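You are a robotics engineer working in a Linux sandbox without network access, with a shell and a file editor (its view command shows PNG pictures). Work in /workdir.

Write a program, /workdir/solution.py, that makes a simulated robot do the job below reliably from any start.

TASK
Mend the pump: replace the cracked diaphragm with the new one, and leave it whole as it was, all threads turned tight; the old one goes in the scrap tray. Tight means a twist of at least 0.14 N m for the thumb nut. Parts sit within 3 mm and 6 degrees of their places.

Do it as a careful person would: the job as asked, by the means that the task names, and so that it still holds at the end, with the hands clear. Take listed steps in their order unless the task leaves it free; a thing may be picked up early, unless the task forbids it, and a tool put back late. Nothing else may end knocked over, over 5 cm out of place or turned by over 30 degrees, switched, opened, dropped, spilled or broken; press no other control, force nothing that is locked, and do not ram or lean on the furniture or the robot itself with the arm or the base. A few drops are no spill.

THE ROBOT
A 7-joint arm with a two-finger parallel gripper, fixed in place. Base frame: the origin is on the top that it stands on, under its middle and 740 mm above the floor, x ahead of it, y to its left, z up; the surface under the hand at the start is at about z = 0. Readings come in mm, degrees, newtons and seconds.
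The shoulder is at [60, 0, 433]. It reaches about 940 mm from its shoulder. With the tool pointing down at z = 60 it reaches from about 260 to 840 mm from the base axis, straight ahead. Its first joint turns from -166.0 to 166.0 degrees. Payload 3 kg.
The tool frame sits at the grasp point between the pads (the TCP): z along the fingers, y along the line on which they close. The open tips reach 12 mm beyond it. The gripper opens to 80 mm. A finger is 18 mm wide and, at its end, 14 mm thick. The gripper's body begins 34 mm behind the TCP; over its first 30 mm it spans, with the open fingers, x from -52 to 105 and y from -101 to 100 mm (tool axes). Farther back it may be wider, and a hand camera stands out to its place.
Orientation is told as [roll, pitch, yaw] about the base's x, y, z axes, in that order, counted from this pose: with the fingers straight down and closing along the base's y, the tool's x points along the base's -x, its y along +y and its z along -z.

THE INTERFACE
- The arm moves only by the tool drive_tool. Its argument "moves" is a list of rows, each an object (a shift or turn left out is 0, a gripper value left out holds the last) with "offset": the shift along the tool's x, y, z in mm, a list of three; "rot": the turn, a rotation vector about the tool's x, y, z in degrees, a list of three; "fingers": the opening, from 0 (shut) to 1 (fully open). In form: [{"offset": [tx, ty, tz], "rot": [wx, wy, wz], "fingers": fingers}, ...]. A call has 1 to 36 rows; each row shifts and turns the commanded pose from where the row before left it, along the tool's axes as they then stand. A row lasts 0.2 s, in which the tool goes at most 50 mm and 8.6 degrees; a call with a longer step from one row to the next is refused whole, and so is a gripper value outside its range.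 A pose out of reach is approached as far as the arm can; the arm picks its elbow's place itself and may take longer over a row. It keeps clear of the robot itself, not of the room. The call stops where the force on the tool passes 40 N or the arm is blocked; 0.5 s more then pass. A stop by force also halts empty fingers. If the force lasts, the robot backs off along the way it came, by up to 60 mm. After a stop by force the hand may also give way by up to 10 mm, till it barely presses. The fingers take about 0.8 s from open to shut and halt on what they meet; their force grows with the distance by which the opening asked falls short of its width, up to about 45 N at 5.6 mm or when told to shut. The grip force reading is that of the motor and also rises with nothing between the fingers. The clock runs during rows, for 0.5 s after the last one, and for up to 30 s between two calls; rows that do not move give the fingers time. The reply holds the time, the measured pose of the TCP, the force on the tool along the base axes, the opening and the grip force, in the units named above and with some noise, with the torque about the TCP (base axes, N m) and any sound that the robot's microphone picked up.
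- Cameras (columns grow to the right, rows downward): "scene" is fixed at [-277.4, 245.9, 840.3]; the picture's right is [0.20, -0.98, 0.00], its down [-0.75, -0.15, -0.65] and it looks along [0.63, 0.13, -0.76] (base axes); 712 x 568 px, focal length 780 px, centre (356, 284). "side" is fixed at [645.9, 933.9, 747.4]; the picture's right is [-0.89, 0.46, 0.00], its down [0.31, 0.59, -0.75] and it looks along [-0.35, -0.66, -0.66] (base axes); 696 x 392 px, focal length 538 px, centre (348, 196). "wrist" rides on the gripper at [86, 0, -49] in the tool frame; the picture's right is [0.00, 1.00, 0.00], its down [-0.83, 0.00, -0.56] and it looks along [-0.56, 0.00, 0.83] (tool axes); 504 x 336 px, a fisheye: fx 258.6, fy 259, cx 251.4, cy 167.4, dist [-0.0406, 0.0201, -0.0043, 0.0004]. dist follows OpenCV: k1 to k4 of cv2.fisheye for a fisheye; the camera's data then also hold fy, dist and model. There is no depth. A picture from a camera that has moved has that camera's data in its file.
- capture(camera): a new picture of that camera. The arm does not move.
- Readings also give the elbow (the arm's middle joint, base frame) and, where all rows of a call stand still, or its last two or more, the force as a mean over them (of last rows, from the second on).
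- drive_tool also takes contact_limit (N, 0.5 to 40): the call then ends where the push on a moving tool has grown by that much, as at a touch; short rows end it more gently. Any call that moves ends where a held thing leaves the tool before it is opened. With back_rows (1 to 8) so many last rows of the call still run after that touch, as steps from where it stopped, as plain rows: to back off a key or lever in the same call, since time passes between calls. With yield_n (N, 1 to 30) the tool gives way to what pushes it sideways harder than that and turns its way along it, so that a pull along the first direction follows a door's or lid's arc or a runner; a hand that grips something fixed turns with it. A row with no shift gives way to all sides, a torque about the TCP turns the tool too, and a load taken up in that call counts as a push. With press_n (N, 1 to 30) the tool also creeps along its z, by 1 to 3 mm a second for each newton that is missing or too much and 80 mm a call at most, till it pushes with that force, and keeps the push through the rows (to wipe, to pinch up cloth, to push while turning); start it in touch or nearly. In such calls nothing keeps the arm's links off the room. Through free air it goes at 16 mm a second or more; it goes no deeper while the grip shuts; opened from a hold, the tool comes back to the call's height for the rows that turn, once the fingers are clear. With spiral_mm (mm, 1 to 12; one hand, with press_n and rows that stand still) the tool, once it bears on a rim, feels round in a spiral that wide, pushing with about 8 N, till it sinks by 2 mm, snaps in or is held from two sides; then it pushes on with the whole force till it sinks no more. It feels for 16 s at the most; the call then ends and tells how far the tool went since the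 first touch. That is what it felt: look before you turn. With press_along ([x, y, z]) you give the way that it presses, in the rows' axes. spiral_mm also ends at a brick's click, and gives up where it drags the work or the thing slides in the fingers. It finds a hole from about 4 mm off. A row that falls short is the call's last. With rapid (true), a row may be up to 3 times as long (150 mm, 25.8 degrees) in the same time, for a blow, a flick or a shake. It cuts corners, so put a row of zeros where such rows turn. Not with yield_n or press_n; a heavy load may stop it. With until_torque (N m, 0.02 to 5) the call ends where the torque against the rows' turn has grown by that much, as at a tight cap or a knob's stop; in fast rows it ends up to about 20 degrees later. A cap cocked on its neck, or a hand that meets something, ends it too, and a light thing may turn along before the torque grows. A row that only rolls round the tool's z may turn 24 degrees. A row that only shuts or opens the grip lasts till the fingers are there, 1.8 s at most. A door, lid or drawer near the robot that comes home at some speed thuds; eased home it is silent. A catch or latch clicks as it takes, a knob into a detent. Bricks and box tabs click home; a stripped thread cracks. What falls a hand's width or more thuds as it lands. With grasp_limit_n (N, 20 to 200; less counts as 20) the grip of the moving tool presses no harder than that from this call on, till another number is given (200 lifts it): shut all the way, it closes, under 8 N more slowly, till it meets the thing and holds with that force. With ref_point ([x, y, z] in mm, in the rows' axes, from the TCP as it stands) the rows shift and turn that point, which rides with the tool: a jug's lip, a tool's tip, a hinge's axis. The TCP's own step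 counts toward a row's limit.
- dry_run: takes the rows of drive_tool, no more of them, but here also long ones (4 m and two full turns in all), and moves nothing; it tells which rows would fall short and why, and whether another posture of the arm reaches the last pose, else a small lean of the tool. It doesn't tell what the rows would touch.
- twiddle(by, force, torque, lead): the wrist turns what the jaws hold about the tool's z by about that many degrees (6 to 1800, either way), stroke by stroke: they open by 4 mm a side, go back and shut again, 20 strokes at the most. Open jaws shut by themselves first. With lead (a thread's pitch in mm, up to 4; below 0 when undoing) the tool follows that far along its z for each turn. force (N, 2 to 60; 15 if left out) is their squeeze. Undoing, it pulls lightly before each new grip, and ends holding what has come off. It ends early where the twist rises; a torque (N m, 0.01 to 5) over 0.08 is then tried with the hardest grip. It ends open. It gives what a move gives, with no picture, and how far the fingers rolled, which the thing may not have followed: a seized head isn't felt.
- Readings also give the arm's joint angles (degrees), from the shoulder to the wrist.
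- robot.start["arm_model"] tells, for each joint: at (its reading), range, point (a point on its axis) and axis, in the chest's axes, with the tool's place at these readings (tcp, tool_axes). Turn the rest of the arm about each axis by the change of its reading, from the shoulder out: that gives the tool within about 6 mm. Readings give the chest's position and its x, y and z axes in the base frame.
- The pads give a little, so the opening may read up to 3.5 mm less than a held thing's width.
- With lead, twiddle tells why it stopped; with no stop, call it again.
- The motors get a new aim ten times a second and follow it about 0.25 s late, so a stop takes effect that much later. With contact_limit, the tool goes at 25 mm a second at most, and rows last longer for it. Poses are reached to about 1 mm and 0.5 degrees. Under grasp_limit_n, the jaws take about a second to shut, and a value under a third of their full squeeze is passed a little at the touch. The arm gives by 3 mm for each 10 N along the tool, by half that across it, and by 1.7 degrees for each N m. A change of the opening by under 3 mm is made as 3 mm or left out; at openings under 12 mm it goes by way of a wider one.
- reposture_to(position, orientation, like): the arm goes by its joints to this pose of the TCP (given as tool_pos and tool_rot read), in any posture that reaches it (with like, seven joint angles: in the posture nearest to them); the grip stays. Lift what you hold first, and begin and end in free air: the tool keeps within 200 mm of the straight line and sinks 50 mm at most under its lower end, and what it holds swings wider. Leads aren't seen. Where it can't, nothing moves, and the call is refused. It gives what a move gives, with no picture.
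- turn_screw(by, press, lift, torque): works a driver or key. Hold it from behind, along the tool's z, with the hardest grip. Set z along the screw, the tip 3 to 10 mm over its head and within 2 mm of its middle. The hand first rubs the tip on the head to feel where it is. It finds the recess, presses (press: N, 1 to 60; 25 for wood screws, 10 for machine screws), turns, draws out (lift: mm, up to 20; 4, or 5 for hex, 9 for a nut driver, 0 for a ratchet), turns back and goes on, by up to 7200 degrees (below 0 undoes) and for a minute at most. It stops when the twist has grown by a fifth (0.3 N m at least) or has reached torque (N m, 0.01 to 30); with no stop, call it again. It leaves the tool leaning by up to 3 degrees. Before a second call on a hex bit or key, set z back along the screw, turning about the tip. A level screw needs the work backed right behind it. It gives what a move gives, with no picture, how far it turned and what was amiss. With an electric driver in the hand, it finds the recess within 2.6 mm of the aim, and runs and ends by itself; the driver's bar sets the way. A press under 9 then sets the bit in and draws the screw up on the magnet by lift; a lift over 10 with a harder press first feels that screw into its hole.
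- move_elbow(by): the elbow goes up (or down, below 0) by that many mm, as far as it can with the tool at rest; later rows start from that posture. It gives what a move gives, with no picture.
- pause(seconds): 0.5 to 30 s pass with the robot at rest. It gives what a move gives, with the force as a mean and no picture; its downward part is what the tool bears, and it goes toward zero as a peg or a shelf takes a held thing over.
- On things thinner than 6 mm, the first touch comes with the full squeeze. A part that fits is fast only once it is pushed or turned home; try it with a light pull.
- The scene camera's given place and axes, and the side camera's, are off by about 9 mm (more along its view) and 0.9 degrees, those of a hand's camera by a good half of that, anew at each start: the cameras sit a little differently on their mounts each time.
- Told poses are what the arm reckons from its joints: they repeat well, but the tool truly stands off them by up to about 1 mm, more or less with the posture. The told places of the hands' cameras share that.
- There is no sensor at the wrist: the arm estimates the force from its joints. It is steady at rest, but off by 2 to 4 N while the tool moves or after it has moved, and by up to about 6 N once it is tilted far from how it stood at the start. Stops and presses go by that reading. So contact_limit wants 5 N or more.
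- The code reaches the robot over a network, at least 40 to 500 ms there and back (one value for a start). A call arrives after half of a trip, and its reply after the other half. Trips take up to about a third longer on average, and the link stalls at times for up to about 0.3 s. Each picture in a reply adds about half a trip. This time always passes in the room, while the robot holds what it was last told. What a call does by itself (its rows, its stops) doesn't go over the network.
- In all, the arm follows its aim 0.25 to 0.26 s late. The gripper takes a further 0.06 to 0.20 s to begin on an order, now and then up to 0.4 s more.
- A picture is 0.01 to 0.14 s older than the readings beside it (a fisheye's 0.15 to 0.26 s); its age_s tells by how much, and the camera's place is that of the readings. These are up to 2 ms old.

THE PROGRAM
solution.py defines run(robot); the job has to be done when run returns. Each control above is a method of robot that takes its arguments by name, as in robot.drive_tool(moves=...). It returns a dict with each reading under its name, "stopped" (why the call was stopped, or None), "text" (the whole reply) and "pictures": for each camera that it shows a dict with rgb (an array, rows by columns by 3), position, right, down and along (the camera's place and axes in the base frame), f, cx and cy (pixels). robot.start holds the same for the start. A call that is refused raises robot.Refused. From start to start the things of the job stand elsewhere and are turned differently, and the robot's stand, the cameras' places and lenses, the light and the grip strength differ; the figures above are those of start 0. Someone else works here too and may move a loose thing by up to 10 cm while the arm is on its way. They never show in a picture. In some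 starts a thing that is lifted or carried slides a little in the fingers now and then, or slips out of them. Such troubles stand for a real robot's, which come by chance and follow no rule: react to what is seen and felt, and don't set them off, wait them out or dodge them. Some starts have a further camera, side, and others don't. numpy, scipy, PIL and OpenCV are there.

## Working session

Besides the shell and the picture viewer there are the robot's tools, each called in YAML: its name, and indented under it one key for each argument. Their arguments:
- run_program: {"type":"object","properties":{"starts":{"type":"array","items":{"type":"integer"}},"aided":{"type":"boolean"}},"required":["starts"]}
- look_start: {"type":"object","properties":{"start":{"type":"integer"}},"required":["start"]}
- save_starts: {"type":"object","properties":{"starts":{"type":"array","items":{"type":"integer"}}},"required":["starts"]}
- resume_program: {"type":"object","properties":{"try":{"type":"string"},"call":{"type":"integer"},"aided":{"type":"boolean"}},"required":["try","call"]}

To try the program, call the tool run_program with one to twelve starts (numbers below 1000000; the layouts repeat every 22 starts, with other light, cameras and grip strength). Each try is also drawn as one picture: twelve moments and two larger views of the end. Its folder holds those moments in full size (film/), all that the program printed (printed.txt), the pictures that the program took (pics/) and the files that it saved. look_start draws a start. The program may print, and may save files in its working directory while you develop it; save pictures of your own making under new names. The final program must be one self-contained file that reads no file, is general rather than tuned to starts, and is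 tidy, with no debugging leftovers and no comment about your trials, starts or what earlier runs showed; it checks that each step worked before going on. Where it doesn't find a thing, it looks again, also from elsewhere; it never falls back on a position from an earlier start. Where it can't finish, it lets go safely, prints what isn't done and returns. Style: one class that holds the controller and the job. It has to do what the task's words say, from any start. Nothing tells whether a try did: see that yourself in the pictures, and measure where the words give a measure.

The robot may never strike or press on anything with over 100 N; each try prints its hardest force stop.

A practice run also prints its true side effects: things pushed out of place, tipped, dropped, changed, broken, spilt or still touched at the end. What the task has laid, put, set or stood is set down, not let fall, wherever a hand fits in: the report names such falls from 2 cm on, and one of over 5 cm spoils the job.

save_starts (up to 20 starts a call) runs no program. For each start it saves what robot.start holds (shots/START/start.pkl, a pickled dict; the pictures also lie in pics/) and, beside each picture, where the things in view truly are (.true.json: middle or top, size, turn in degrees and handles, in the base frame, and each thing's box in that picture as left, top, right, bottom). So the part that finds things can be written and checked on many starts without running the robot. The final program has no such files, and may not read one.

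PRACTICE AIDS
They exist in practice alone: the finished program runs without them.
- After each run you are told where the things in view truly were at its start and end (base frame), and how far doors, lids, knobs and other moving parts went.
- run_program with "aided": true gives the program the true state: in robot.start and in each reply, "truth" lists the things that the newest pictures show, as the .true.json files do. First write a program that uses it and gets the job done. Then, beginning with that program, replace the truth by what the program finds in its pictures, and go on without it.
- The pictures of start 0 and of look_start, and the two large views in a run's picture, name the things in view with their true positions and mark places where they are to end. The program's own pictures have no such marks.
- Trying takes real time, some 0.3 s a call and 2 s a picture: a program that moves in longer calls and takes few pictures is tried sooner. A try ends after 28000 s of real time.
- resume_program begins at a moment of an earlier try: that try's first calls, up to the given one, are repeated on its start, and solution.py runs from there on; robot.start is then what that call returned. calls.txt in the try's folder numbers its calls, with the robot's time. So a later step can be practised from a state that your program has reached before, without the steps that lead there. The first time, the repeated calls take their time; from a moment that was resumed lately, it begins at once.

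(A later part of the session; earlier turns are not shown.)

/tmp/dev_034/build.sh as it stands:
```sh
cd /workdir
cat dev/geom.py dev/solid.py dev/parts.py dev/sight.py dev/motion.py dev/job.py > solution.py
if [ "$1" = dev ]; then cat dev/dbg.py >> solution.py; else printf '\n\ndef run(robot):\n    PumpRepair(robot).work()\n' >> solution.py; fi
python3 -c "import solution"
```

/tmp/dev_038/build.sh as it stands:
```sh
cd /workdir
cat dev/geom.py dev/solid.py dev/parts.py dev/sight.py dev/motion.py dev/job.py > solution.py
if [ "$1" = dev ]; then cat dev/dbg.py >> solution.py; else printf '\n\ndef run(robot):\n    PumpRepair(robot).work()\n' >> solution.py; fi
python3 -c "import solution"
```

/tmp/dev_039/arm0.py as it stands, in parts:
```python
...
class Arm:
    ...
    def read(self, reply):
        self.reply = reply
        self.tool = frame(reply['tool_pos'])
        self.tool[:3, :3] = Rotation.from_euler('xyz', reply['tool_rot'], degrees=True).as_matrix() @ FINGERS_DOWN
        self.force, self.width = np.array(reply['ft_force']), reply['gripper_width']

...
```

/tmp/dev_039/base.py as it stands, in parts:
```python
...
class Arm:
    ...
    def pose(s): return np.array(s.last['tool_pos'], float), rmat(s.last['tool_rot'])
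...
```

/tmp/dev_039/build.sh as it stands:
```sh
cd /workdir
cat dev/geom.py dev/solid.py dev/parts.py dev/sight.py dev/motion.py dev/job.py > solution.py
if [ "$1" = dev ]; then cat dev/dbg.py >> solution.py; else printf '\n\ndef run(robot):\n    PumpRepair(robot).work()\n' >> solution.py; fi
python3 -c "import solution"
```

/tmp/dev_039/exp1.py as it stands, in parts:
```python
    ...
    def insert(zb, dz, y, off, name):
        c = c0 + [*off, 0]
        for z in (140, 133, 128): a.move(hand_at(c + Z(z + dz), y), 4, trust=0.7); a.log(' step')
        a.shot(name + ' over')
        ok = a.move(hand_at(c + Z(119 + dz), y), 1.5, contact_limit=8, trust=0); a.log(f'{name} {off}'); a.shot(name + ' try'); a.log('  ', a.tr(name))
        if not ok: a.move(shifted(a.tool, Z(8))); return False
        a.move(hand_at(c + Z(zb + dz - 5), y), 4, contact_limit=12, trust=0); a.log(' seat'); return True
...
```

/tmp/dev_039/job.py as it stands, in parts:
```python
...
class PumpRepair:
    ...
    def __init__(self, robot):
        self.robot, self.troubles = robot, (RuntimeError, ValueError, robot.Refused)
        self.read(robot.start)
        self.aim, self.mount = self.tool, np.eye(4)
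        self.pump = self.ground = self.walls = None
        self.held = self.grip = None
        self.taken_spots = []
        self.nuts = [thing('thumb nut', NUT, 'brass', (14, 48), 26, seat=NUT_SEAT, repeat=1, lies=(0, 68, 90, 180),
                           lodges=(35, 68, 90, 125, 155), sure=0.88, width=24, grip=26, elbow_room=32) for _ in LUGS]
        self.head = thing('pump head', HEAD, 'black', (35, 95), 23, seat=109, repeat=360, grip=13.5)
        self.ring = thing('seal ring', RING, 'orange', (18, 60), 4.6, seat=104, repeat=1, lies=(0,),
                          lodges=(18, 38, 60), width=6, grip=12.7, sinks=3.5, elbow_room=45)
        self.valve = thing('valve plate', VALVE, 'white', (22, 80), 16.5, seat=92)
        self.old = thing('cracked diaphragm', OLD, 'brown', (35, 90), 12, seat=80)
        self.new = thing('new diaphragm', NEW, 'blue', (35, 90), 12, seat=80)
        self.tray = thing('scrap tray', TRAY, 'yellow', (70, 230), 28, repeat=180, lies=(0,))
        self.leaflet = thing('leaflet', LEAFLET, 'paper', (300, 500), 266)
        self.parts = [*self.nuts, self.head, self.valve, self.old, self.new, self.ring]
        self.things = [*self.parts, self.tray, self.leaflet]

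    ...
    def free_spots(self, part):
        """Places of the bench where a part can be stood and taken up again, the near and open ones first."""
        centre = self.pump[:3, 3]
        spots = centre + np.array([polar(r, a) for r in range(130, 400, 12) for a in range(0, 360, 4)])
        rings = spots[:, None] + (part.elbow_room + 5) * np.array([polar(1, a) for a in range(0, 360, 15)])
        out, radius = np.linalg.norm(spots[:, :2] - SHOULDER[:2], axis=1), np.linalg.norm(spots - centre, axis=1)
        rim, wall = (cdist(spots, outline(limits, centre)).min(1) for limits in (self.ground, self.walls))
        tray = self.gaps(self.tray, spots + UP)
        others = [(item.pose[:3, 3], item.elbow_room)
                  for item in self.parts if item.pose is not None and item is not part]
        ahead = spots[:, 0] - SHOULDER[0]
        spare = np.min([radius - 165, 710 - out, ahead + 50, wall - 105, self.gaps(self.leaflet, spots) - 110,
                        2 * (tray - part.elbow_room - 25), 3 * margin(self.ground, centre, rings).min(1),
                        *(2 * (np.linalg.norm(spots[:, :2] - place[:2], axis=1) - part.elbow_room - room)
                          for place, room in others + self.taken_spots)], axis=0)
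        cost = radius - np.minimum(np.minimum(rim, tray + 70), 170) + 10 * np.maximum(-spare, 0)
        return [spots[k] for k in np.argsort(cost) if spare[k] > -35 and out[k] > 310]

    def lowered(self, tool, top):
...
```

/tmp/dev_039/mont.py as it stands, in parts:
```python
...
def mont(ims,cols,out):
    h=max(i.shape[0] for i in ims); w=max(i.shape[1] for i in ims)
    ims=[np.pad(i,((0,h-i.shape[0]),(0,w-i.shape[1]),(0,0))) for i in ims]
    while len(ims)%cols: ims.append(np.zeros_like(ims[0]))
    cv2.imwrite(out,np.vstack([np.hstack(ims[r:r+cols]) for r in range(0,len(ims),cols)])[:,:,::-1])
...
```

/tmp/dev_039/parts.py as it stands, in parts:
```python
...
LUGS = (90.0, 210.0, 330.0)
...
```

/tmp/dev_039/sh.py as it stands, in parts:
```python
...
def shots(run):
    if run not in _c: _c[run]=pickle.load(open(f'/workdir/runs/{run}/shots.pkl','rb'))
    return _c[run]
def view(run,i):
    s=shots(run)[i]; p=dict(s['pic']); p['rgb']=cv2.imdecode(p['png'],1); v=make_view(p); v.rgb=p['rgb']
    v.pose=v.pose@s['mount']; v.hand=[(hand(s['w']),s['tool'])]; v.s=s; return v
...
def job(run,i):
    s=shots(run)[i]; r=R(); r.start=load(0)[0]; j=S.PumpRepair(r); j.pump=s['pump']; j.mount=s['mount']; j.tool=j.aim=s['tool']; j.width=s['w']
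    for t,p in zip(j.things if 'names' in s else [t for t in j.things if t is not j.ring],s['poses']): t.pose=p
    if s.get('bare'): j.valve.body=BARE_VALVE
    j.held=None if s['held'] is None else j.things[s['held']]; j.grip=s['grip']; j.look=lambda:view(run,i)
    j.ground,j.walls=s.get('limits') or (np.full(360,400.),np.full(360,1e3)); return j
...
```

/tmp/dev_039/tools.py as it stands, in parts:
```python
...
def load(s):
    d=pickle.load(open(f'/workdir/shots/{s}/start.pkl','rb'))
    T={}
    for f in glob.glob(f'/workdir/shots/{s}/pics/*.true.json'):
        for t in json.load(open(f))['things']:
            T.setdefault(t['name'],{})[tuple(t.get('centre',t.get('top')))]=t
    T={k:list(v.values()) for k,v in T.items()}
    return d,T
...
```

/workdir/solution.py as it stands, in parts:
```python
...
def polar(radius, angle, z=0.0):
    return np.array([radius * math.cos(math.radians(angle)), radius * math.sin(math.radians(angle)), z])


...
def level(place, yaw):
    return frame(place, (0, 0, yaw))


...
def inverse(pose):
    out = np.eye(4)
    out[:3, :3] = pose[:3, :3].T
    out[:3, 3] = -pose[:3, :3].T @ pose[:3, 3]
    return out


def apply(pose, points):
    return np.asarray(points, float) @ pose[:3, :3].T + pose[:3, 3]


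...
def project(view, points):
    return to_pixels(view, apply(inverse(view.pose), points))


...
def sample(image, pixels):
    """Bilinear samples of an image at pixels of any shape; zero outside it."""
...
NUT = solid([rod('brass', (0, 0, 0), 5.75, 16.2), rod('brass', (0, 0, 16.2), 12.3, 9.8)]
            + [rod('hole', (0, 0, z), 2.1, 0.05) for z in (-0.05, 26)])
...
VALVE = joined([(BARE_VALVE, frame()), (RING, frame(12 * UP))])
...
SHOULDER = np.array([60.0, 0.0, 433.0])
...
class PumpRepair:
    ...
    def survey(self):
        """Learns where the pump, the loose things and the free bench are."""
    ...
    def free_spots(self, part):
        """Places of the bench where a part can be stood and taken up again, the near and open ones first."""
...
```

```bash
cd /workdir
python3 - <<'E'
import glob,re,numpy as np
rows=[]
for f in sorted(glob.glob('runs/0[23]*/log.txt')):
    L=open(f).read().split('\n')
    for i,l in enumerate(L):
        if 'dropped= True' in l or 'dropped=  True' in l:
            prev=[x for x in L[max(0,i-3):i] if ' ! ' in x or 'CLUMSY' in x]
            nxt=next((x for x in L[i+1:] if 'locate=' in x),None)
            ctx=next((x.split()[1] for x in reversed(L[:i]) if re.match(r'\d+ +(park|start_nut|pick|thread_on|scrap|unscrew|set_down)\b(?!=)',x)),'')
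            print(f[5:-8],l.split()[0],ctx,'|',(prev[-1][:60].strip() if prev else ''),'|',(nxt or 'NONE').strip()[:90])
E
```

```text
025_start9 782 park | 781     ! [579.7, -132.2, 90.3] 32 w 0.0 q 0 -24 row 14: the | 794  locate= pump #22#23 (484.7,-206.7,23.1 y-237.4 t0.0v)
026_start19 89 park | 88    ! [452.9, 182.3, 178.3] 110 w 0.0 q 3 -84 row 13: the | 94   locate= thumb #7#8 (439.9,180.3,0.0 y-250.1 t0.0)
027_start44 451 thread_on | 448   CLUMSY valve plate [204.1, 306.2, 152.0] | 454  locate= valve #47#48 (164.2,292.9,0.0 y-154.8 t0.0)
027_start45 257 set_down | 256     CLUMSY thumb nut [426.4, 398.3, 85.2] | 260   locate= thumb #16#17 (426.5,399.3,0.0 y-267.4 t0.0)
027_start45 307 park | 306   CLUMSY valve plate [284.4, 452.5, 151.2] | 333  locate= valve #29#30 (237.7,398.8,92.1 y45.3 t0.0)
027_start45 424 thread_on | 424   CLUMSY new diaphragm [236.1, 399.4, 155.6] | 434  locate= new #48#49 (337.4,349.6,0.0 y58.5 t0.0)
027_start46 190 set_down | 188     CLUMSY thumb nut [319.9, 239.7, 56.5] | 193   locate= thumb #12#13 (322.8,238.2,0.0 y88.0 t0.0)
027_start46 304 set_down | 302    CLUMSY pump head [463.9, 472.7, 45.9] | 308  locate= pump #22#23 (467.2,475.1,0.0 y-55.9 t0.0)
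027_start46 568 start_nut | 567   ! [551.4, 442.6, 166.1] 95 w 0.0 q -41 -77 row 5: the | 577  locate= thumb #71#72 (392.8,436.0,12.3 y-214.6 t90.0)
027_start48 271 park | 270    CLUMSY thumb nut [367.7, 266.7, 165.8] | 274   locate= thumb #15#16 (346.3,267.4,122.7 y-162.9 t0.0)
027_start48 361 set_down | 360    CLUMSY valve plate [553.1, 346.6, 70.2] | 365  locate= valve #32#33 (555.8,344.7,0.0 y50.1 t0.0)
027_start48 462 thread_on | 460   CLUMSY new diaphragm [340.1, 237.3, 153.9] | 472  locate= new #52#53 (456.3,189.2,0.0 y39.5 t0.0)
027_start48 619 start_nut | 618   ! [458.3, 323.9, 164.4] 91 w 0.0 q 8 -46 row 5: the he | 632  locate= thumb #81#82 (379.6,342.5,5.3 y-260.7 t68.0)
027_start48 710 park | 709    ! [413.8, 132.0, 172.0] 62 w 0.0 q 7 -9 row 11: the h | 721  locate= thumb #97#98 (457.7,200.0,26.1 y-85.2 t0.0v)
027_start50 98 set_down | 96     CLUMSY thumb nut [506.5, 58.6, 57.9] | 105   locate= thumb #10#11 (462.6,74.5,26.1 y-83.9 t0.0v)
027_start50 589 set_down | 587     CLUMSY thumb nut [476.7, 221.4, 57.4] | 597  locate= thumb #80#81 (438.5,311.1,5.3 y-134.9 t68.0)
027_start50 738 start_nut | 737   CLUMSY thumb nut [328.7, 100.5, 176.6] | 743  locate= thumb #92#93 (316.3,94.9,121.8 y-55.6 t0.0)
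027_start52 322 set_down | 320    CLUMSY pump head [289.1, 287.0, 45.5] | 326  locate= pump #22#23 (289.6,286.6,0.0 y-53.5 t0.0)
027_start52 491 thread_on | 490   CLUMSY new diaphragm [404.6, 363.4, 152.1] | 495  locate= new #41#42 (406.4,363.4,0.0 y78.4 t0.0)
027_start54 179 park | 178    CLUMSY thumb nut [485.6, 392.0, 177.6] | 183   locate= thumb #11#12 (480.4,374.4,0.0 y-189.3 t0.0)
027_start54 206 park | 205    CLUMSY thumb nut [498.7, 474.3, 181.3] | 210   locate= thumb #15#16 (498.2,465.2,0.0 y-127.1 t0.0)
027_start54 450 thread_on | 449   CLUMSY valve plate [470.3, 308.3, 154.1] | 1088  locate= valve #98#99 (461.5,320.2,92.6 y-140.9 t135.3)
027_start56 278 set_down | 276    CLUMSY pump head [234.6, 401.1, 45.6] | 280  locate= pump #22#23 (234.3,403.9,0.0 y-33.6 t0.0)
027_start56 373 thread_on | 372   CLUMSY new diaphragm [428.2, 413.1, 153.2] | 386  locate= new #42#43 (457.0,353.4,26.7 y-157.1 t60.3)
027_start58 296 park | 294   CLUMSY pump head [592.0, 333.3, 150.7] | 323  locate= pump #23#24 (624.4,378.0,23.1 y-251.5 t0.0v)
027_start60 622 start_nut | 620   CLUMSY thumb nut [442.6, -94.2, 177.5] | 632  locate= thumb #68#69 (733.9,75.2,5.3 y-233.6 t68.0)
027_start60 845 start_nut | 844   CLUMSY thumb nut [566.2, -138.1, 178.6] | 851  locate= thumb #91#92 (581.3,-142.7,0.0 y64.9 t0.0)
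027_start63 174 park | 173    CLUMSY thumb nut [389.2, 87.4, 177.2] | 181   locate= thumb #13#14 (496.2,250.0,26.1 y-186.7 t0.0v)
027_start63 259 set_down | 258     CLUMSY thumb nut [506.1, 60.2, 57.0] | 262   locate= thumb #17#18 (505.9,58.7,0.0 y52.4 t0.0)
027_start63 305 park | 304   CLUMSY valve plate [571.5, -2.5, 149.6] | 334  locate= valve #30#31 (451.4,33.9,7.6 y3.3 t13.2)
027_start63 384 set_down | 383    CLUMSY cracked diaphragm [650.4, 166.8, 161.2] | 387  locate= cracked #36#37 (653.1,167.7,0.0 y9.4 t0.0)
027_start65 291 set_down | 290     CLUMSY thumb nut [401.3, 330.0, 57.7] | 302   locate= thumb #18#19 (397.0,375.1,26.1 y-119.5 t0.0v)
027_start65 326 park | 324   CLUMSY pump head [396.5, 282.6, 150.2] | 350  locate= pump #25#26 (338.9,296.1,0.0 y52.3 t0.0)
027_start65 476 thread_on | 475   CLUMSY new diaphragm [266.9, 377.6, 153.7] | 489  locate= new #47#48 (310.4,436.2,12.3 y-244.9 t0.0v)
027_start65 602 thread_on | 601   CLUMSY new diaphragm [255.5, 486.9, 150.7] | 606  locate= new #64#65 (254.8,486.0,0.0 y-186.8 t0.0)
032_start70 708 start_nut | 706   ! [467.9, 261.6, 176.7] 82 w 0.0 q -8 -54 row 5: the h | 718  locate= thumb #72#73 (439.9,350.0,12.3 y35.9 t90.0)
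032_start70 736 park | 735    ! [463.2, 319.4, 180.8] 110 w 0.0 q 15 -97 row 8: the | 744  locate= thumb #78#79 (458.1,287.1,26.1 y-135.7 t0.0v)
032_start70 797 pick | 795   ! [461.4, 308.5, 37.0] 83 w 0.0 q -4 -57 row 1: the he | 800  locate= thumb #87#88 (461.9,325.2,12.3 y-96.6 t90.0)
032_start73 169 park | 168    ! [401.2, 387.5, 176.9] -154 w 0.0 q 30 -140 row 4: t | NONE
033_start73 316 start_nut | 315   ! [409.9, 416.8, 167.0] -133 w 0.0 q 27 -159 row 23: t | 319  locate= thumb #30#31 (410.5,416.6,122.9 y-148.8 t0.0)
034_start83 102 set_down | 100     CLUMSY thumb nut [247.4, 312.4, 58.2] | 105   locate= thumb #8#9 (247.8,310.8,0.0 y-256.4 t0.0)
034_start83 332 set_down | 330    CLUMSY valve plate [155.0, 326.8, 44.4] | 335  locate= valve #28#29 (154.5,326.8,0.0 y-151.1 t0.0)
034_start83 457 thread_on | 456   CLUMSY valve plate [399.5, 378.7, 154.9] | 473  locate= valve #49#50 (301.7,359.7,16.7 y-18.4 t0.0v)
034_start83 659 park | 658    CLUMSY seal ring [509.2, 438.5, 151.5] | 665  locate= seal #78#79 (458.8,448.0,0.0 y-6.0 t0.0)
034_start83 744 park | 743    CLUMSY seal ring [542.1, 468.0, 151.1] | 748  locate= seal #97#98 (513.3,466.7,0.0 y67.9 t0.0)
034_start85 264 set_down | 263     CLUMSY thumb nut [513.9, 139.3, 58.0] | 267   locate= thumb #16#17 (512.8,139.9,0.0 y61.9 t0.0)
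034_start85 313 park | 310   ! [520.7, 23.8, 151.9] 41 w 8.5 q -16 -51 row 6: the h | 341  locate= valve #29#30 (483.5,22.6,25.1 y-252.1 t18.8v)
034_start85 370 scrap | 369   CLUMSY cracked diaphragm [436.6, 129.5, 162.0] | 372   locate= scrap #33#34 (653.7,163.7,-0.0 y3.7 t0.0)
034_start85 510 set_down | 508     CLUMSY valve plate [570.8, -2.5, 48.7] | 513  locate= valve #63#64 (570.8,3.2,0.0 y-110.9 t0.0)
034_start85 657 park | 657    ! [379.0, 128.6, 199.7] 6 w 0.0 q 93 -39 row 3: the h | 664  locate= seal #90#91 (351.2,149.0,118.1 y-247.6 t77.6)
034_start85 704 park | 704    ! [366.2, 129.6, 196.3] 5 w 0.0 q 93 -38 row 3: the h | 716  locate= seal #104#105 (351.0,146.1,69.2 y-264.9 t23.2)
034_start88 100 park | 99    CLUMSY thumb nut [458.6, 442.2, 177.9] | 105   locate= thumb #7#8 (445.6,423.8,6.5 y-205.0 t13.3)
034_start88 132 set_down | 130     CLUMSY thumb nut [484.3, 517.9, 58.0] | 136   locate= thumb #12#13 (483.1,523.3,0.0 y65.5 t0.0)
034_start88 213 set_down | 212     CLUMSY thumb nut [417.9, 544.6, 56.6] | 217   locate= thumb #16#17 (415.8,544.8,0.0 y-258.4 t0.0)
034_start88 295 park | 293    CLUMSY thumb nut [427.5, 415.3, 165.9] | 299   locate= thumb #19#20 (398.3,394.9,132.3 y-180.0 t0.0)
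034_start88 380 park | 379   CLUMSY valve plate [205.2, 306.9, 150.4] | 418  locate= valve #37#38 (310.8,346.6,9.8 y-262.1 t5.4)
034_start89 344 scrap | 343   CLUMSY cracked diaphragm [334.4, 536.8, 172.2] | 346   locate= scrap #32#33 (416.8,647.7,0.0 y47.5 t0.0)
034_start93 98 set_down | 97     CLUMSY thumb nut [656.4, -42.4, 98.2] | 101   locate= thumb #8#9 (655.5,-42.7,0.0 y41.1 t0.0)
034_start93 283 park | 282   CLUMSY pump head [601.8, -115.1, 149.8] | 308  locate= pump #24#25 (465.9,-107.0,23.0 y-115.4 t0.0v)
034_start93 530 thread_on | 529   CLUMSY pump head [591.6, -101.7, 149.5] | 532  locate= pump #66#67 (599.5,-108.1,0.0 y-147.3 t0.0)
034_start93 555 thread_on | 554   CLUMSY pump head [556.1, -54.8, 151.4] | 559  locate= pump #70#71 (567.2,-72.4,10.5 y-113.9 t5.2v)
034_start94 302 park | 300   CLUMSY pump head [470.5, 62.2, 150.0] | 344  locate= pump #23#24 (441.6,155.8,27.3 y-139.8 t21.4v)
034_start94 453 scrap | 452   CLUMSY cracked diaphragm [481.0, 137.1, 167.3] | 455   locate= scrap #39#40 (653.8,165.0,0.0 y3.8 t0.0)
034_start94 816 start_nut | 815   CLUMSY thumb nut [329.9, 101.1, 177.6] | 820  locate= thumb #88#89 (362.0,110.4,131.9 y-157.9 t0.0)
034_start94 851 start_nut | 849   ! [315.0, 94.5, 162.0] 77 w 0.0 q 110 -99 row 2: the h | 855  locate= thumb #92#93 (316.2,94.7,122.7 y-141.0 t0.0)
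034_start94 871 start_nut | 869  ! [317.1, 96.0, 162.6] -162 w 0.0 q 111 -208 row 2: the | 878  locate= thumb #94#95 (316.1,94.7,122.7 y-161.9 t0.0)
034_start94 896 start_nut | 895   ! [324.7, 97.5, 169.2] 150 w 0.0 q 95 -160 row 1: the | 902  locate= thumb #96#97 (316.1,95.1,122.6 y-210.2 t0.0)
034_start94 918 start_nut | 916  ! [316.7, 95.7, 162.9] -162 w 0.0 q 111 -209 row 2: the | 925  locate= thumb #98#99 (316.0,94.9,122.8 y-161.5 t0.0)
034_start95 325 set_down | 323    CLUMSY valve plate [337.2, 531.9, 46.6] | 328  locate= valve #29#30 (342.4,522.4,0.0 y-164.0 t0.0)
034_start95 375 set_down | 372    CLUMSY cracked diaphragm [249.7, 146.1, 49.3] | 378  locate= cracked #35#36 (249.4,159.6,0.0 y-215.5 t0.0)
034_start95 412 set_down | 409    CLUMSY cracked diaphragm [259.3, 153.6, 95.7] | 415  locate= cracked #41#42 (282.1,160.0,22.3 y-225.9 t23.7)
034_start98 96 park | 95    CLUMSY thumb nut [342.9, 245.5, 178.4] | 99   locate= thumb #7#8 (368.0,251.1,0.0 y-255.9 t0.0)
034_start98 341 set_down | 339    CLUMSY cracked diaphragm [334.6, 70.9, 157.9] | 344  locate= cracked #33#34 (342.4,73.3,21.4 y-232.6 t22.4)
034_start98 492 thread_on | 491   CLUMSY pump head [337.3, 335.4, 151.1] | 497  locate= pump #62#63 (316.7,338.8,0.0 y-41.0 t0.0)
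034_start98 519 thread_on | 518   CLUMSY pump head [470.8, 307.3, 155.1] | 567  locate= pump #70#71 (450.7,308.5,117.2 y-152.6 t19.3)
034_start98 809 start_nut | 808   CLUMSY thumb nut [455.7, 360.3, 177.9] | 822  locate= thumb #90#91 (353.5,476.8,12.3 y-125.3 t90.0)
034_start99 174 park | 173    CLUMSY thumb nut [315.2, 250.5, 177.3] | 177   locate= thumb #11#12 (318.2,249.6,0.0 y89.5 t0.0)
034_start99 439 thread_on | 438   CLUMSY pump head [409.0, 319.9, 154.5] | 452  locate= pump #58#59 (342.6,343.3,0.0 y-102.6 t0.0)
037_start111 568 start_nut | 566   ! [348.6, 451.4, 166.9] 138 w 0.0 q 45 -49 row 9: the | 573  locate= thumb #64#65 (364.4,452.0,0.0 y-228.2 t0.0)
037_start112 101 park | 100    ! [524.5, 360.7, 177.6] 151 w 0.0 q -1 -114 row 9: th | 112   locate= thumb #9#10 (613.8,350.5,5.3 y-108.3 t68.0)
037_start112 364 scrap | 363   ! [378.5, 129.6, 180.1] 43 w 0.0 q 1 -21 row 13: the h | 364   locate= scrap #33 (292.8,59.5,0.0 y48.0 t0.0)
037_start112 797 start_nut | 796   ! [378.7, 269.0, 178.4] 156 w 0.0 q 53 -85 row 12: the | 803  locate= thumb #86#87 (368.5,263.8,0.0 y-207.1 t0.0)
037_start118 182 park | 180    ! [399.4, 597.4, 178.1] 106 w 0.0 q -15 -54 row 18: t | 185   locate= thumb #11#12 (395.6,587.9,0.0 y-254.6 t0.0)
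037_start118 256 park | 255    ! [171.5, 391.4, 165.6] 119 w 0.0 q -2 -53 row 16: th | 264   locate= thumb #16#17 (4.7,325.7,5.3 y45.4 t68.0)
037_start118 1563 start_nut | 1562   ! [386.1, 516.4, 178.9] -177 w 0.0 q 55 -91 row 14: t | 1567  locate= thumb #95#96 (395.5,522.7,0.0 y-183.6 t0.0)
038_start133 531 start_nut | 530   ! [371.7, 386.4, 166.4] 123 w 0.0 q 26 -52 row 8: the | 536  locate= thumb #63#64 (390.8,379.8,5.3 y-226.2 t68.0)
038_start135 182 park | 181    ! [449.3, 444.4, 176.9] 117 w 0.0 q -15 -77 row 11: t | 201   locate= thumb #15#16 (637.8,538.2,12.3 y-7.0 t90.0)
```

```bash
cd /workdir && cat dev/parts.py; cat /tmp/t12.py 2>/dev/null | head -40; cat dev/sh.py
```

```text
# ---------------------------------------------------------------- the things, each with its origin amid its underside

LUGS = (90.0, 210.0, 330.0)
STUD_CIRCLE, NUT_HEAD = 40.0, 21.0


def lugged(paint, height, holes=True):
    """The pieces of a round plate with a lug for each stud."""
    pieces = [rod(paint, (0, 0, 0), 28.4, height)]
    for a in LUGS:
        pieces += [rod(paint, polar(STUD_CIRCLE, a), 7.5, height), block(paint, polar(32, a), 6, 5.2, height, a)]
        if holes:
            pieces += [rod('hole', polar(STUD_CIRCLE, a, z), 3.1, 0.05) for z in (-0.05, height)]
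    return pieces


def diaphragm(paint):
    return solid(lugged(paint, 12) + [rod('white', polar(15, a + 180, 12), 7.3, 0.3) for a in LUGS])


NUT = solid([rod('brass', (0, 0, 0), 5.75, 16.2), rod('brass', (0, 0, 16.2), 12.3, 9.8)]
            + [rod('hole', (0, 0, z), 2.1, 0.05) for z in (-0.05, 26)])
RING = solid([rod('orange', (0, 0, 0), 27, 4.6), rod('hand', (0, 0, 4.6), 23, 0.02)])
BARE_VALVE = solid(lugged('white', 12.2) + [rod('white', (0, 0, 12.2), 19, 4.45)]
                   + [rod('black', polar(12, a + 180, 16.65), 4.8, 0.05) for a in LUGS])
VALVE = joined([(BARE_VALVE, frame()), (RING, frame(12 * UP))])
HEAD = solid(lugged('black', 8) + [rod('black', (0, 0, 8), 23.3, 12.3), rod('black', (0, 0, 8), 21, 15)]
             + [rod('slate', (s * 22, 0, 14.7), 5.5, 24, (0, s * 90, 0)) for s in (-1, 1)]
             + [block('grey', (0, 0, 23), 13, 1.8, 0.05)])
MOTOR = solid([block('grey', (0, 0, 0), 70, 55, 5), rod('grey', (0, 0, 5), 36, 10), rod('black', (0, 0, 15), 29, 50)]
              + [(p, shifted(q, 65 * UP), s, r) for p, q, s, r in lugged('grey', 15, False)]
              + [rod('grey', polar(STUD_CIRCLE, a, 80), 2.5, 45) for a in LUGS])
OLD, NEW = diaphragm('brown'), diaphragm('blue')
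TRAY = solid([block('yellow', (0, 0, 0), 75, 65, 4)] + [block('yellow', (s * 73, 0, 0), 2, 65, 28) for s in (-1, 1)]
             + [block('yellow', (0, s * 63, 0), 75, 2, 28) for s in (-1, 1)])
LEAFLET = solid([('paper', frame(turn=(-28, 0, 0)), (210, 1.5, 301), False), block('hand', (0, 72, 0), 208, 70, 2)])
PUMP = joined([(MOTOR, frame()), (OLD, frame(80 * UP)), (VALVE, frame(92 * UP)), (HEAD, frame(109 * UP))]
              + [(NUT, frame(polar(STUD_CIRCLE, a, 118))) for a in LUGS])


@functools.lru_cache(maxsize=32)
def hand(opening):
    """The gripper with its wrist and camera, in the tool's frame."""
    pieces = [block('hand', (0, 0, -100), 32, 102, 66), block('hand', (-39, 0, -100), 14, 18, 66),
              block('hand', (0, 0, -250), 46, 46, 150), block('hand', (16, 16, -160), 46, 46, 60),
              block('hand', (87, 0, -66), 19, 15, 32), block('hand', (50, 0, -70), 19, 10, 16)]
    for side in (-1, 1):
        pieces += [block('hand', (0, side * (opening / 2 + 7), -12), 9, 7, 24),
                   block('hand', (0, side * (opening / 2 + 17), -34), 11, 13, 22)]
    return solid(pieces)


def thing(name, body, paint, across, height, **traits):
    """Something loose on the bench, and what is known of where it is.

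    The paint is that of the patch that gives it away, and across is the least and the most width of that patch.
    """
    usual = dict(
        seat=None,                      # the height of its underside in the whole pump
        repeat=120.0,                   # the turn after which it looks the same
        lies=(0, 180),                  # the tilts at which it comes to rest on a top
        lodges=(18, 38, 60, 142, 162),  # further tilts, on or against other things
        sure=0.72,                      # the score of a fit that needs no second look
        width=56.0,                     # between the fingers
        grip=14.2,                      # the height of the TCP over its underside
        sinks=0.0,                      # how far it drops into its seat once let go
        elbow_room=57.0)                # the radius of bench that it needs
    state = dict(
        pose=None,
        astray=False,                   # its pose is no more than a guess
        fell=False,                     # it has left the hand without being set down
        shunned=[])                     # grips that have failed
    return Record(name=name, body=body, paint=paint, across=across, height=height, **{**usual, **traits}, **state)


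import sys,time; sys.path.insert(0,'/workdir/dev')
from sh import *
ims=[]
for run in sys.argv[1:]:
    j=job(run,8); c=j.pump[:3,3]
    for t in j.things: t.pose=None
    j.ground=j.walls=None; j.held=None
    V=[view(run,i) for i in range(3)]
    for v in V: v.pose=v.pose@j.mount
    j.find_pump=lambda:V; t=time.time(); j.survey(); t1=time.time()-t
    g=np.arange(-400,400,2.); X,Y=np.meshgrid(g,-g); P=j.pump; W=apply(P,np.stack([X,Y,0*X],-1))
    im=np.max([sample(v.rgb,project(v,W)) for v in V],0).copy(); px=lambda p:tuple(int(u) for u in apply(inverse(P),p)[:2]*[.5,-.5]+200)
    for a in range(360): cv2.circle(im,px(P[:3,3]+polar(j.ground[a],a)),1,(255,0,0) if j.walls[a]<999 else (0,255,0),-1)
    if j.leaflet.pose is not None: cv2.line(im,px(apply(j.leaflet.pose,(-210,0,0))),px(apply(j.leaflet.pose,(210,0,0))),(0,255,255),1)
    t=time.time()
    for p in j.nuts+[j.head,j.valve,j.old]:
        s=next(iter(j.free_spots(p)),None)
        if s is None: print('NOSPOT',end=' '); continue
        p.pose=level(s,0); cv2.circle(im,px(s),6 if p.body is NUT else 23,(255,255,0),1)
    print(run,f'{t1:.1f}s {time.time()-t:.1f}s', j.leaflet.pose is not None and desc(inverse(P)@j.leaflet.pose), round(Dbg.lastfit.score,2))
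    cv2.putText(im,run,(5,15),0,.5,(255,0,0),1); ims.append(im)
mont(ims,4,'/workdir/v/m.png')
"""offline access to dbg shots: view(run,i), job(run,i)"""
import sys,pickle,cv2,numpy as np
sys.path.insert(0,'/workdir'); sys.path.insert(0,'/workdir/dev')
import solution as S
from solution import *
from mont import mont
from tools import load
np.set_printoptions(precision=2,suppress=True,linewidth=160)
_c={}
def shots(run):
    if run not in _c: _c[run]=pickle.load(open(f'/workdir/runs/{run}/shots.pkl','rb'))
    return _c[run]
def view(run,i):
    s=shots(run)[i]; p=dict(s['pic']); p['rgb']=cv2.imdecode(p['png'],1); v=make_view(p); v.rgb=p['rgb']
    v.pose=v.pose@s['mount']; v.hand=[(hand(s['w']),s['tool'])]; v.s=s; return v
class R:
    Refused=KeyError
    def dry_run(s,moves): return dict(text='ok')
def job(run,i):
    s=shots(run)[i]; r=R(); r.start=load(0)[0]; j=S.PumpRepair(r); j.pump=s['pump']; j.mount=s['mount']; j.tool=j.aim=s['tool']; j.width=s['w']
    for t,p in zip(j.things if 'names' in s else [t for t in j.things if t is not j.ring],s['poses']): t.pose=p
    if s.get('bare'): j.valve.body=BARE_VALVE
    j.held=None if s['held'] is None else j.things[s['held']]; j.grip=s['grip']; j.look=lambda:view(run,i)
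    j.ground,j.walls=s.get('limits') or (np.full(360,400.),np.full(360,1e3)); return j
def desc(p): return None if p is None else f"{p[:3,3].round(1)} yaw {yaw_of(p):.1f} tilt {tilt_of(p):.1f}"
def show(v,body,pose,around=(),sc=4,margin=12):
    im=cv2.resize((255*(v.rgb/255.)**.7).astype(np.uint8),None,fx=sc,fy=sc,interpolation=cv2.INTER_CUBIC)
    e=visible_edges(v,body,pose,around); f=lambda u:(int(round((u[0]+.5)*sc-.5)),int(round((u[1]+.5)*sc-.5)))
    if not len(e.pixel): return im[:10,:10]
    t,c=trace(v,e,3)
    for u,w,k in zip(e.pixel,t,c):
        if k>.3: cv2.circle(im,f(w),1,(255,0,0),-1)
        cv2.circle(im,f(u),1,(0,255,0) if k>.3 else (0,200,255),-1)
    a=np.maximum(e.pixel.min(0)-margin,0).astype(int)*sc; b=(e.pixel.max(0)+margin).astype(int)*sc
    return im[a[1]:b[1],a[0]:b[0]].copy()
if __name__=='__main__':
    run=sys.argv[1]; sc=float(sys.argv[3]); crop=eval(sys.argv[5]) if len(sys.argv)>5 else None; ims=[]
    for i in eval(sys.argv[2]):
        v=view(run,i); im=v.rgb if not crop else v.rgb[crop[1]:crop[3],crop[0]:crop[2]]
        im=cv2.resize(im,None,fx=sc,fy=sc,interpolation=cv2.INTER_CUBIC); cv2.putText(im,f"{i} {v.s['tag']}",(5,20),0,0.6,(255,255,0),2); ims.append(im)
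    mont(ims,int(sys.argv[4]),'/workdir/v/m.png')
```

```bash
cd /workdir && sh dev/build.sh dev && cat > /tmp/t70.py <<'E'
import sys,time,glob; sys.path.insert(0,'/workdir/dev')
from sh import *
runs={}
for r in sorted(glob.glob('/workdir/runs/0[23][2678]_start*/shots.pkl')):
    n=r.split('/')[-2]
    if n[:3] in ('026','032','037','038','027'): runs[int(n.split('start')[1])%22]=n
ims=[]; allrim=[]
for lay,run in sorted(runs.items()):
    import os
    c=f'/tmp/surv_{run}.pkl'
    j=job(run,8)
    V=[view(run,i) for i in range(3)]
    for v in V: v.pose=v.pose@j.mount
    for t in j.things: t.pose=None
    j.ground=j.walls=None; j.held=None; j.valve.body=VALVE
    if os.path.exists(c):
        poses,j.ground,j.walls=pickle.load(open(c,'rb'))
        for t,p in zip(j.things,poses): t.pose=p
    else:
        j.find_pump=lambda:V; j.survey(); pickle.dump(([t.pose for t in j.things],j.ground,j.walls),open(c,'wb'))
    g=np.arange(-400,400,2.); X,Y=np.meshgrid(g,-g); P=j.pump; W=apply(P,np.stack([X,Y,0*X],-1))
    im=np.max([sample(v.rgb,project(v,W)) for v in V],0).copy(); px=lambda p:tuple(int(u) for u in apply(inverse(P),p)[:2]*[.5,-.5]+200)
    for a in range(360): cv2.circle(im,px(P[:3,3]+polar(j.ground[a],a)),1,(255,0,0) if j.walls[a]<999 else (0,255,0),-1)
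    cv2.circle(im,px(SHOULDER),155,(0,0,255),1)
    for part in (j.head, j.valve):
        j.taken_spots += [(spot, part.elbow_room) for spot in j.free_spots(part)[:1]]
    out=[]
    for p in j.nuts+[j.head,j.valve]:
        if p is j.head: j.taken_spots.clear()
        s=next(iter(j.free_spots(p)),None)
        if s is None: print('NOSPOT',end=' '); continue
        p.pose=level(s,0); cv2.circle(im,px(s),6 if p.body is NUT else 23,(255,255,0),2)
        out.append(apply(inverse(P),s)[:2].round().astype(int).tolist())
        if p.body is NUT: allrim.append(out[-1][1]+230)
    print(lay,run,out)
    cv2.putText(im,f'{lay}',(5,20),0,.7,(255,0,0),2); ims.append(im[100:350])
print('nut to front edge',np.percentile(allrim,[0,10,25,50,75]))
mont(ims,5,'/workdir/v/m.png')
E
time python3 /tmp/t70.py; cp /tmp/solution_039.py solution.py
```

```text
0 037_start110 [[100, -132], [211, -80], [38, -162], [-160, -43], [-85, -142]]
1 038_start133 [[114, -152], [250, -77], [209, -137], [150, -71], [-96, -136]]
2 037_start112 [[166, 9], [-113, -121], [81, -145], [-160, -43], [145, -80]]
3 038_start135 [[-142, -85], [-95, -136], [48, -159], [-166, 3], [125, -109]]
4 038_start136 [[163, 32], [91, -139], [26, -164], [151, -70], [-75, -148]]
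5 038_start137 [[164, 23], [93, -138], [-62, -154], [152, -68], [-134, -97]]
6 038_start138 [[159, 46], [163, 119], [246, -89], [152, -67], [73, -149]]
7 037_start117 [[-142, -86], [-95, -136], [81, -145], [142, 86], [145, -80]]
8 037_start118 [[148, 76], [-148, -76], [-133, 100], [-165, 14], [151, -70]]
9 038_start141 [[156, 57], [93, -137], [-51, -158], [152, -67], [-127, -107]]
10 037_start120 [[165, 19], [89, -140], [-44, -160], [150, -71], [-122, -112]]
11 032_start77 [[-166, -9], [-85, -143], [81, -145], [142, 86], [146, -80]]
12 038_start144 [[166, 9], [81, -145], [-31, -163], [145, -80], [-113, -122]]
13 037_start123 [[153, 64], [-122, -113], [90, -140], [-139, 91], [150, -71]]
14 038_start146 [[160, 43], [-142, -85], [-139, 91], [-166, 3], [145, -81]]
15 026_start15 [[153, 65], [-121, -113], [81, -145], [-163, -32], [145, -80]]
16 037_start126 [[-111, -123], [93, -138], [-51, -158], [152, -68], [141, 88]]
17 026_start17 [[-104, -129], [-201, 18], [90, -139], [150, -70], [148, 75]]
18 038_start150 [[-43, -160], [251, -77], [178, 9], [145, -80], [136, 95]]
19 038_start151 [[92, -138], [28, -164], [246, -91], [141, 87], [151, -68]]
20 037_start130 [[149, 74], [-106, -128], [98, -134], [-158, -52], [154, -61]]
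21 038_start153 [[156, 109], [70, -150], [-43, -160], [-117, 117], [139, -90]]
nut to front edge [ 66.   70.5  85.  101.5 239. ]
real	1m56.325s
user	2m1.543s
sys	0m5.380s
```

View /workdir/v/m.png

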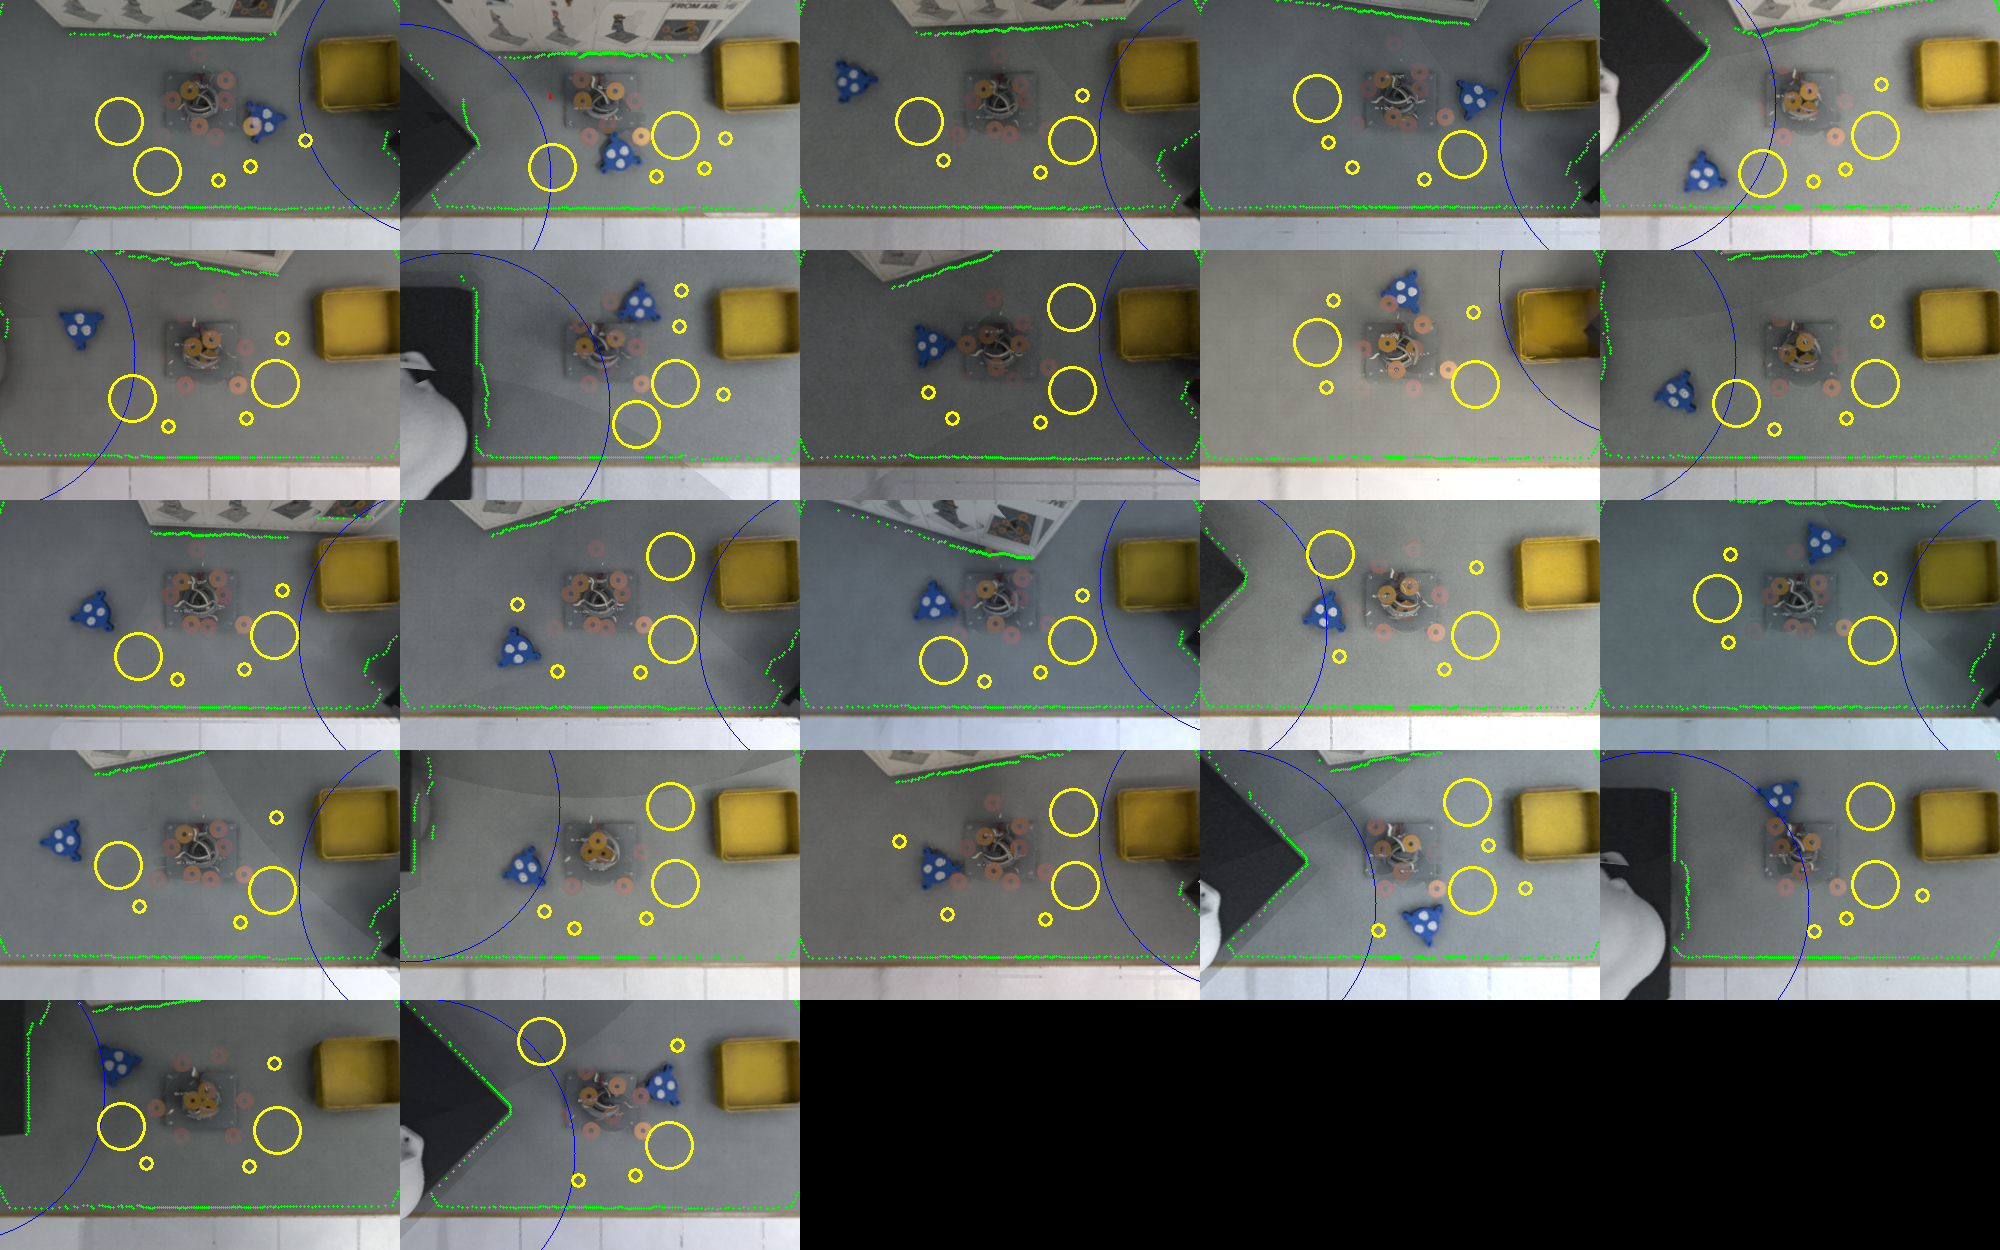

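```bash
cd /workdir && cat /tmp/ed.py; python3 - <<'E'
import sys; sys.path.insert(0,'/tmp')
s=open('dev/job.py').read()
old="""        cost = radius - np.minimum(np.minimum(rim, tray + 70), 170) + 10 * np.maximum(-spare, 0)
"""
new="""        cost = radius - np.minimum(np.minimum(rim, tray + 70), 170) + 10 * np.maximum(-spare, 0)
        cost += 2 * np.maximum(part.rolls - rim, 0)
"""
assert old in s; s=s.replace(old,new)
old="""lodges=(35, 68, 90, 125, 155), sure=0.88, width=24, grip=26, elbow_room=32) for _ in LUGS]"""
new="""lodges=(35, 68, 90, 125, 155), sure=0.88, width=24, grip=26, elbow_room=32, rolls=170)
                     for _ in LUGS]"""
assert old in s; s=s.replace(old,new)
open('dev/job.py','w').write(s)
s=open('dev/parts.py').read()
old="""        elbow_room=57.0)                # the radius of bench that it needs"""
new="""        rolls=0.0,                      # how far it is apt to roll after a fall
        elbow_room=57.0)                # the radius of bench that it needs"""
assert old in s; s=s.replace(old,new)
open('dev/parts.py','w').write(s)
E
sh dev/build.sh dev; time python3 /tmp/t70.py; cp /tmp/solution_039.py solution.py
```

```text
def sub(f,a,b):
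    f='/workdir/dev/'+f; s=open(f).read(); assert s.count(a)==1,(f,a[:60],s.count(a)); open(f,'w').write(s.replace(a,b))
def between(f,a,b,new):
    f='/workdir/dev/'+f; s=open(f).read(); assert s.count(a)==1,(f,a,s.count(a)); i=s.index(a); k=s.index(b,i) if b else len(s); open(f,'w').write(s[:i]+new+s[k:])
0 037_start110 [[211, -80], [162, -121], [91, -139], [-160, -43], [-85, -142]]
1 038_start133 [[239, -74], [302, -71], [114, -152], [150, -71], [-96, -136]]
2 037_start112 [[166, 9], [-113, -121], [81, -145], [-160, -43], [145, -80]]
3 038_start135 [[-142, -85], [-208, -88], [-95, -136], [-166, 3], [125, -109]]
4 038_start136 [[165, 20], [251, -76], [91, -139], [151, -70], [-75, -148]]
5 038_start137 [[164, 23], [252, -72], [-141, 63], [152, -68], [-134, -97]]
6 038_start138 [[159, 46], [163, 119], [264, -75], [152, -67], [73, -149]]
7 037_start117 [[-191, -66], [178, 9], [-129, -105], [145, -80], [136, 95]]
8 037_start118 [[160, 43], [-148, -76], [-133, 100], [-165, 14], [151, -70]]
9 038_start141 [[164, 24], [141, 88], [264, -75], [152, -67], [-127, -107]]
10 037_start120 [[165, 19], [-150, 36], [89, -140], [150, -71], [-122, -112]]
11 032_start77 [[-166, -9], [178, -2], [-222, -44], [142, 86], [140, -90]]
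12 038_start144 [[166, 9], [213, 173], [-210, -41], [145, -80], [-113, -122]]
13 037_start123 [[161, 42], [129, 104], [-209, 158], [-139, 91], [150, -71]]
14 038_start146 [[166, 9], [-142, -85], [148, 75], [-166, 3], [145, -81]]
15 026_start15 [[160, 43], [129, 104], [-121, -113], [-163, -32], [145, -80]]
16 037_start126 [[178, 12], [263, -76], [-111, -123], [146, -78], [134, 97]]
17 026_start17 [[-210, -41], [-188, 30], [-183, -110], [150, -70], [148, 75]]
18 038_start150 [[178, 9], [251, -77], [314, -72], [145, -80], [136, 95]]
19 038_start151 [[178, 12], [252, -73], [92, -138], [135, 97], [140, -63]]
20 037_start130 [[161, 41], [-106, -128], [127, 87], [-158, -52], [154, -61]]
21 038_start153 [[251, -76], [156, 109], [97, 120], [-117, 117], [139, -90]]
nut to front edge [ 78.    98.   146.25 189.   269.75]
real	0m7.100s
user	0m6.861s
sys	0m0.416s
```

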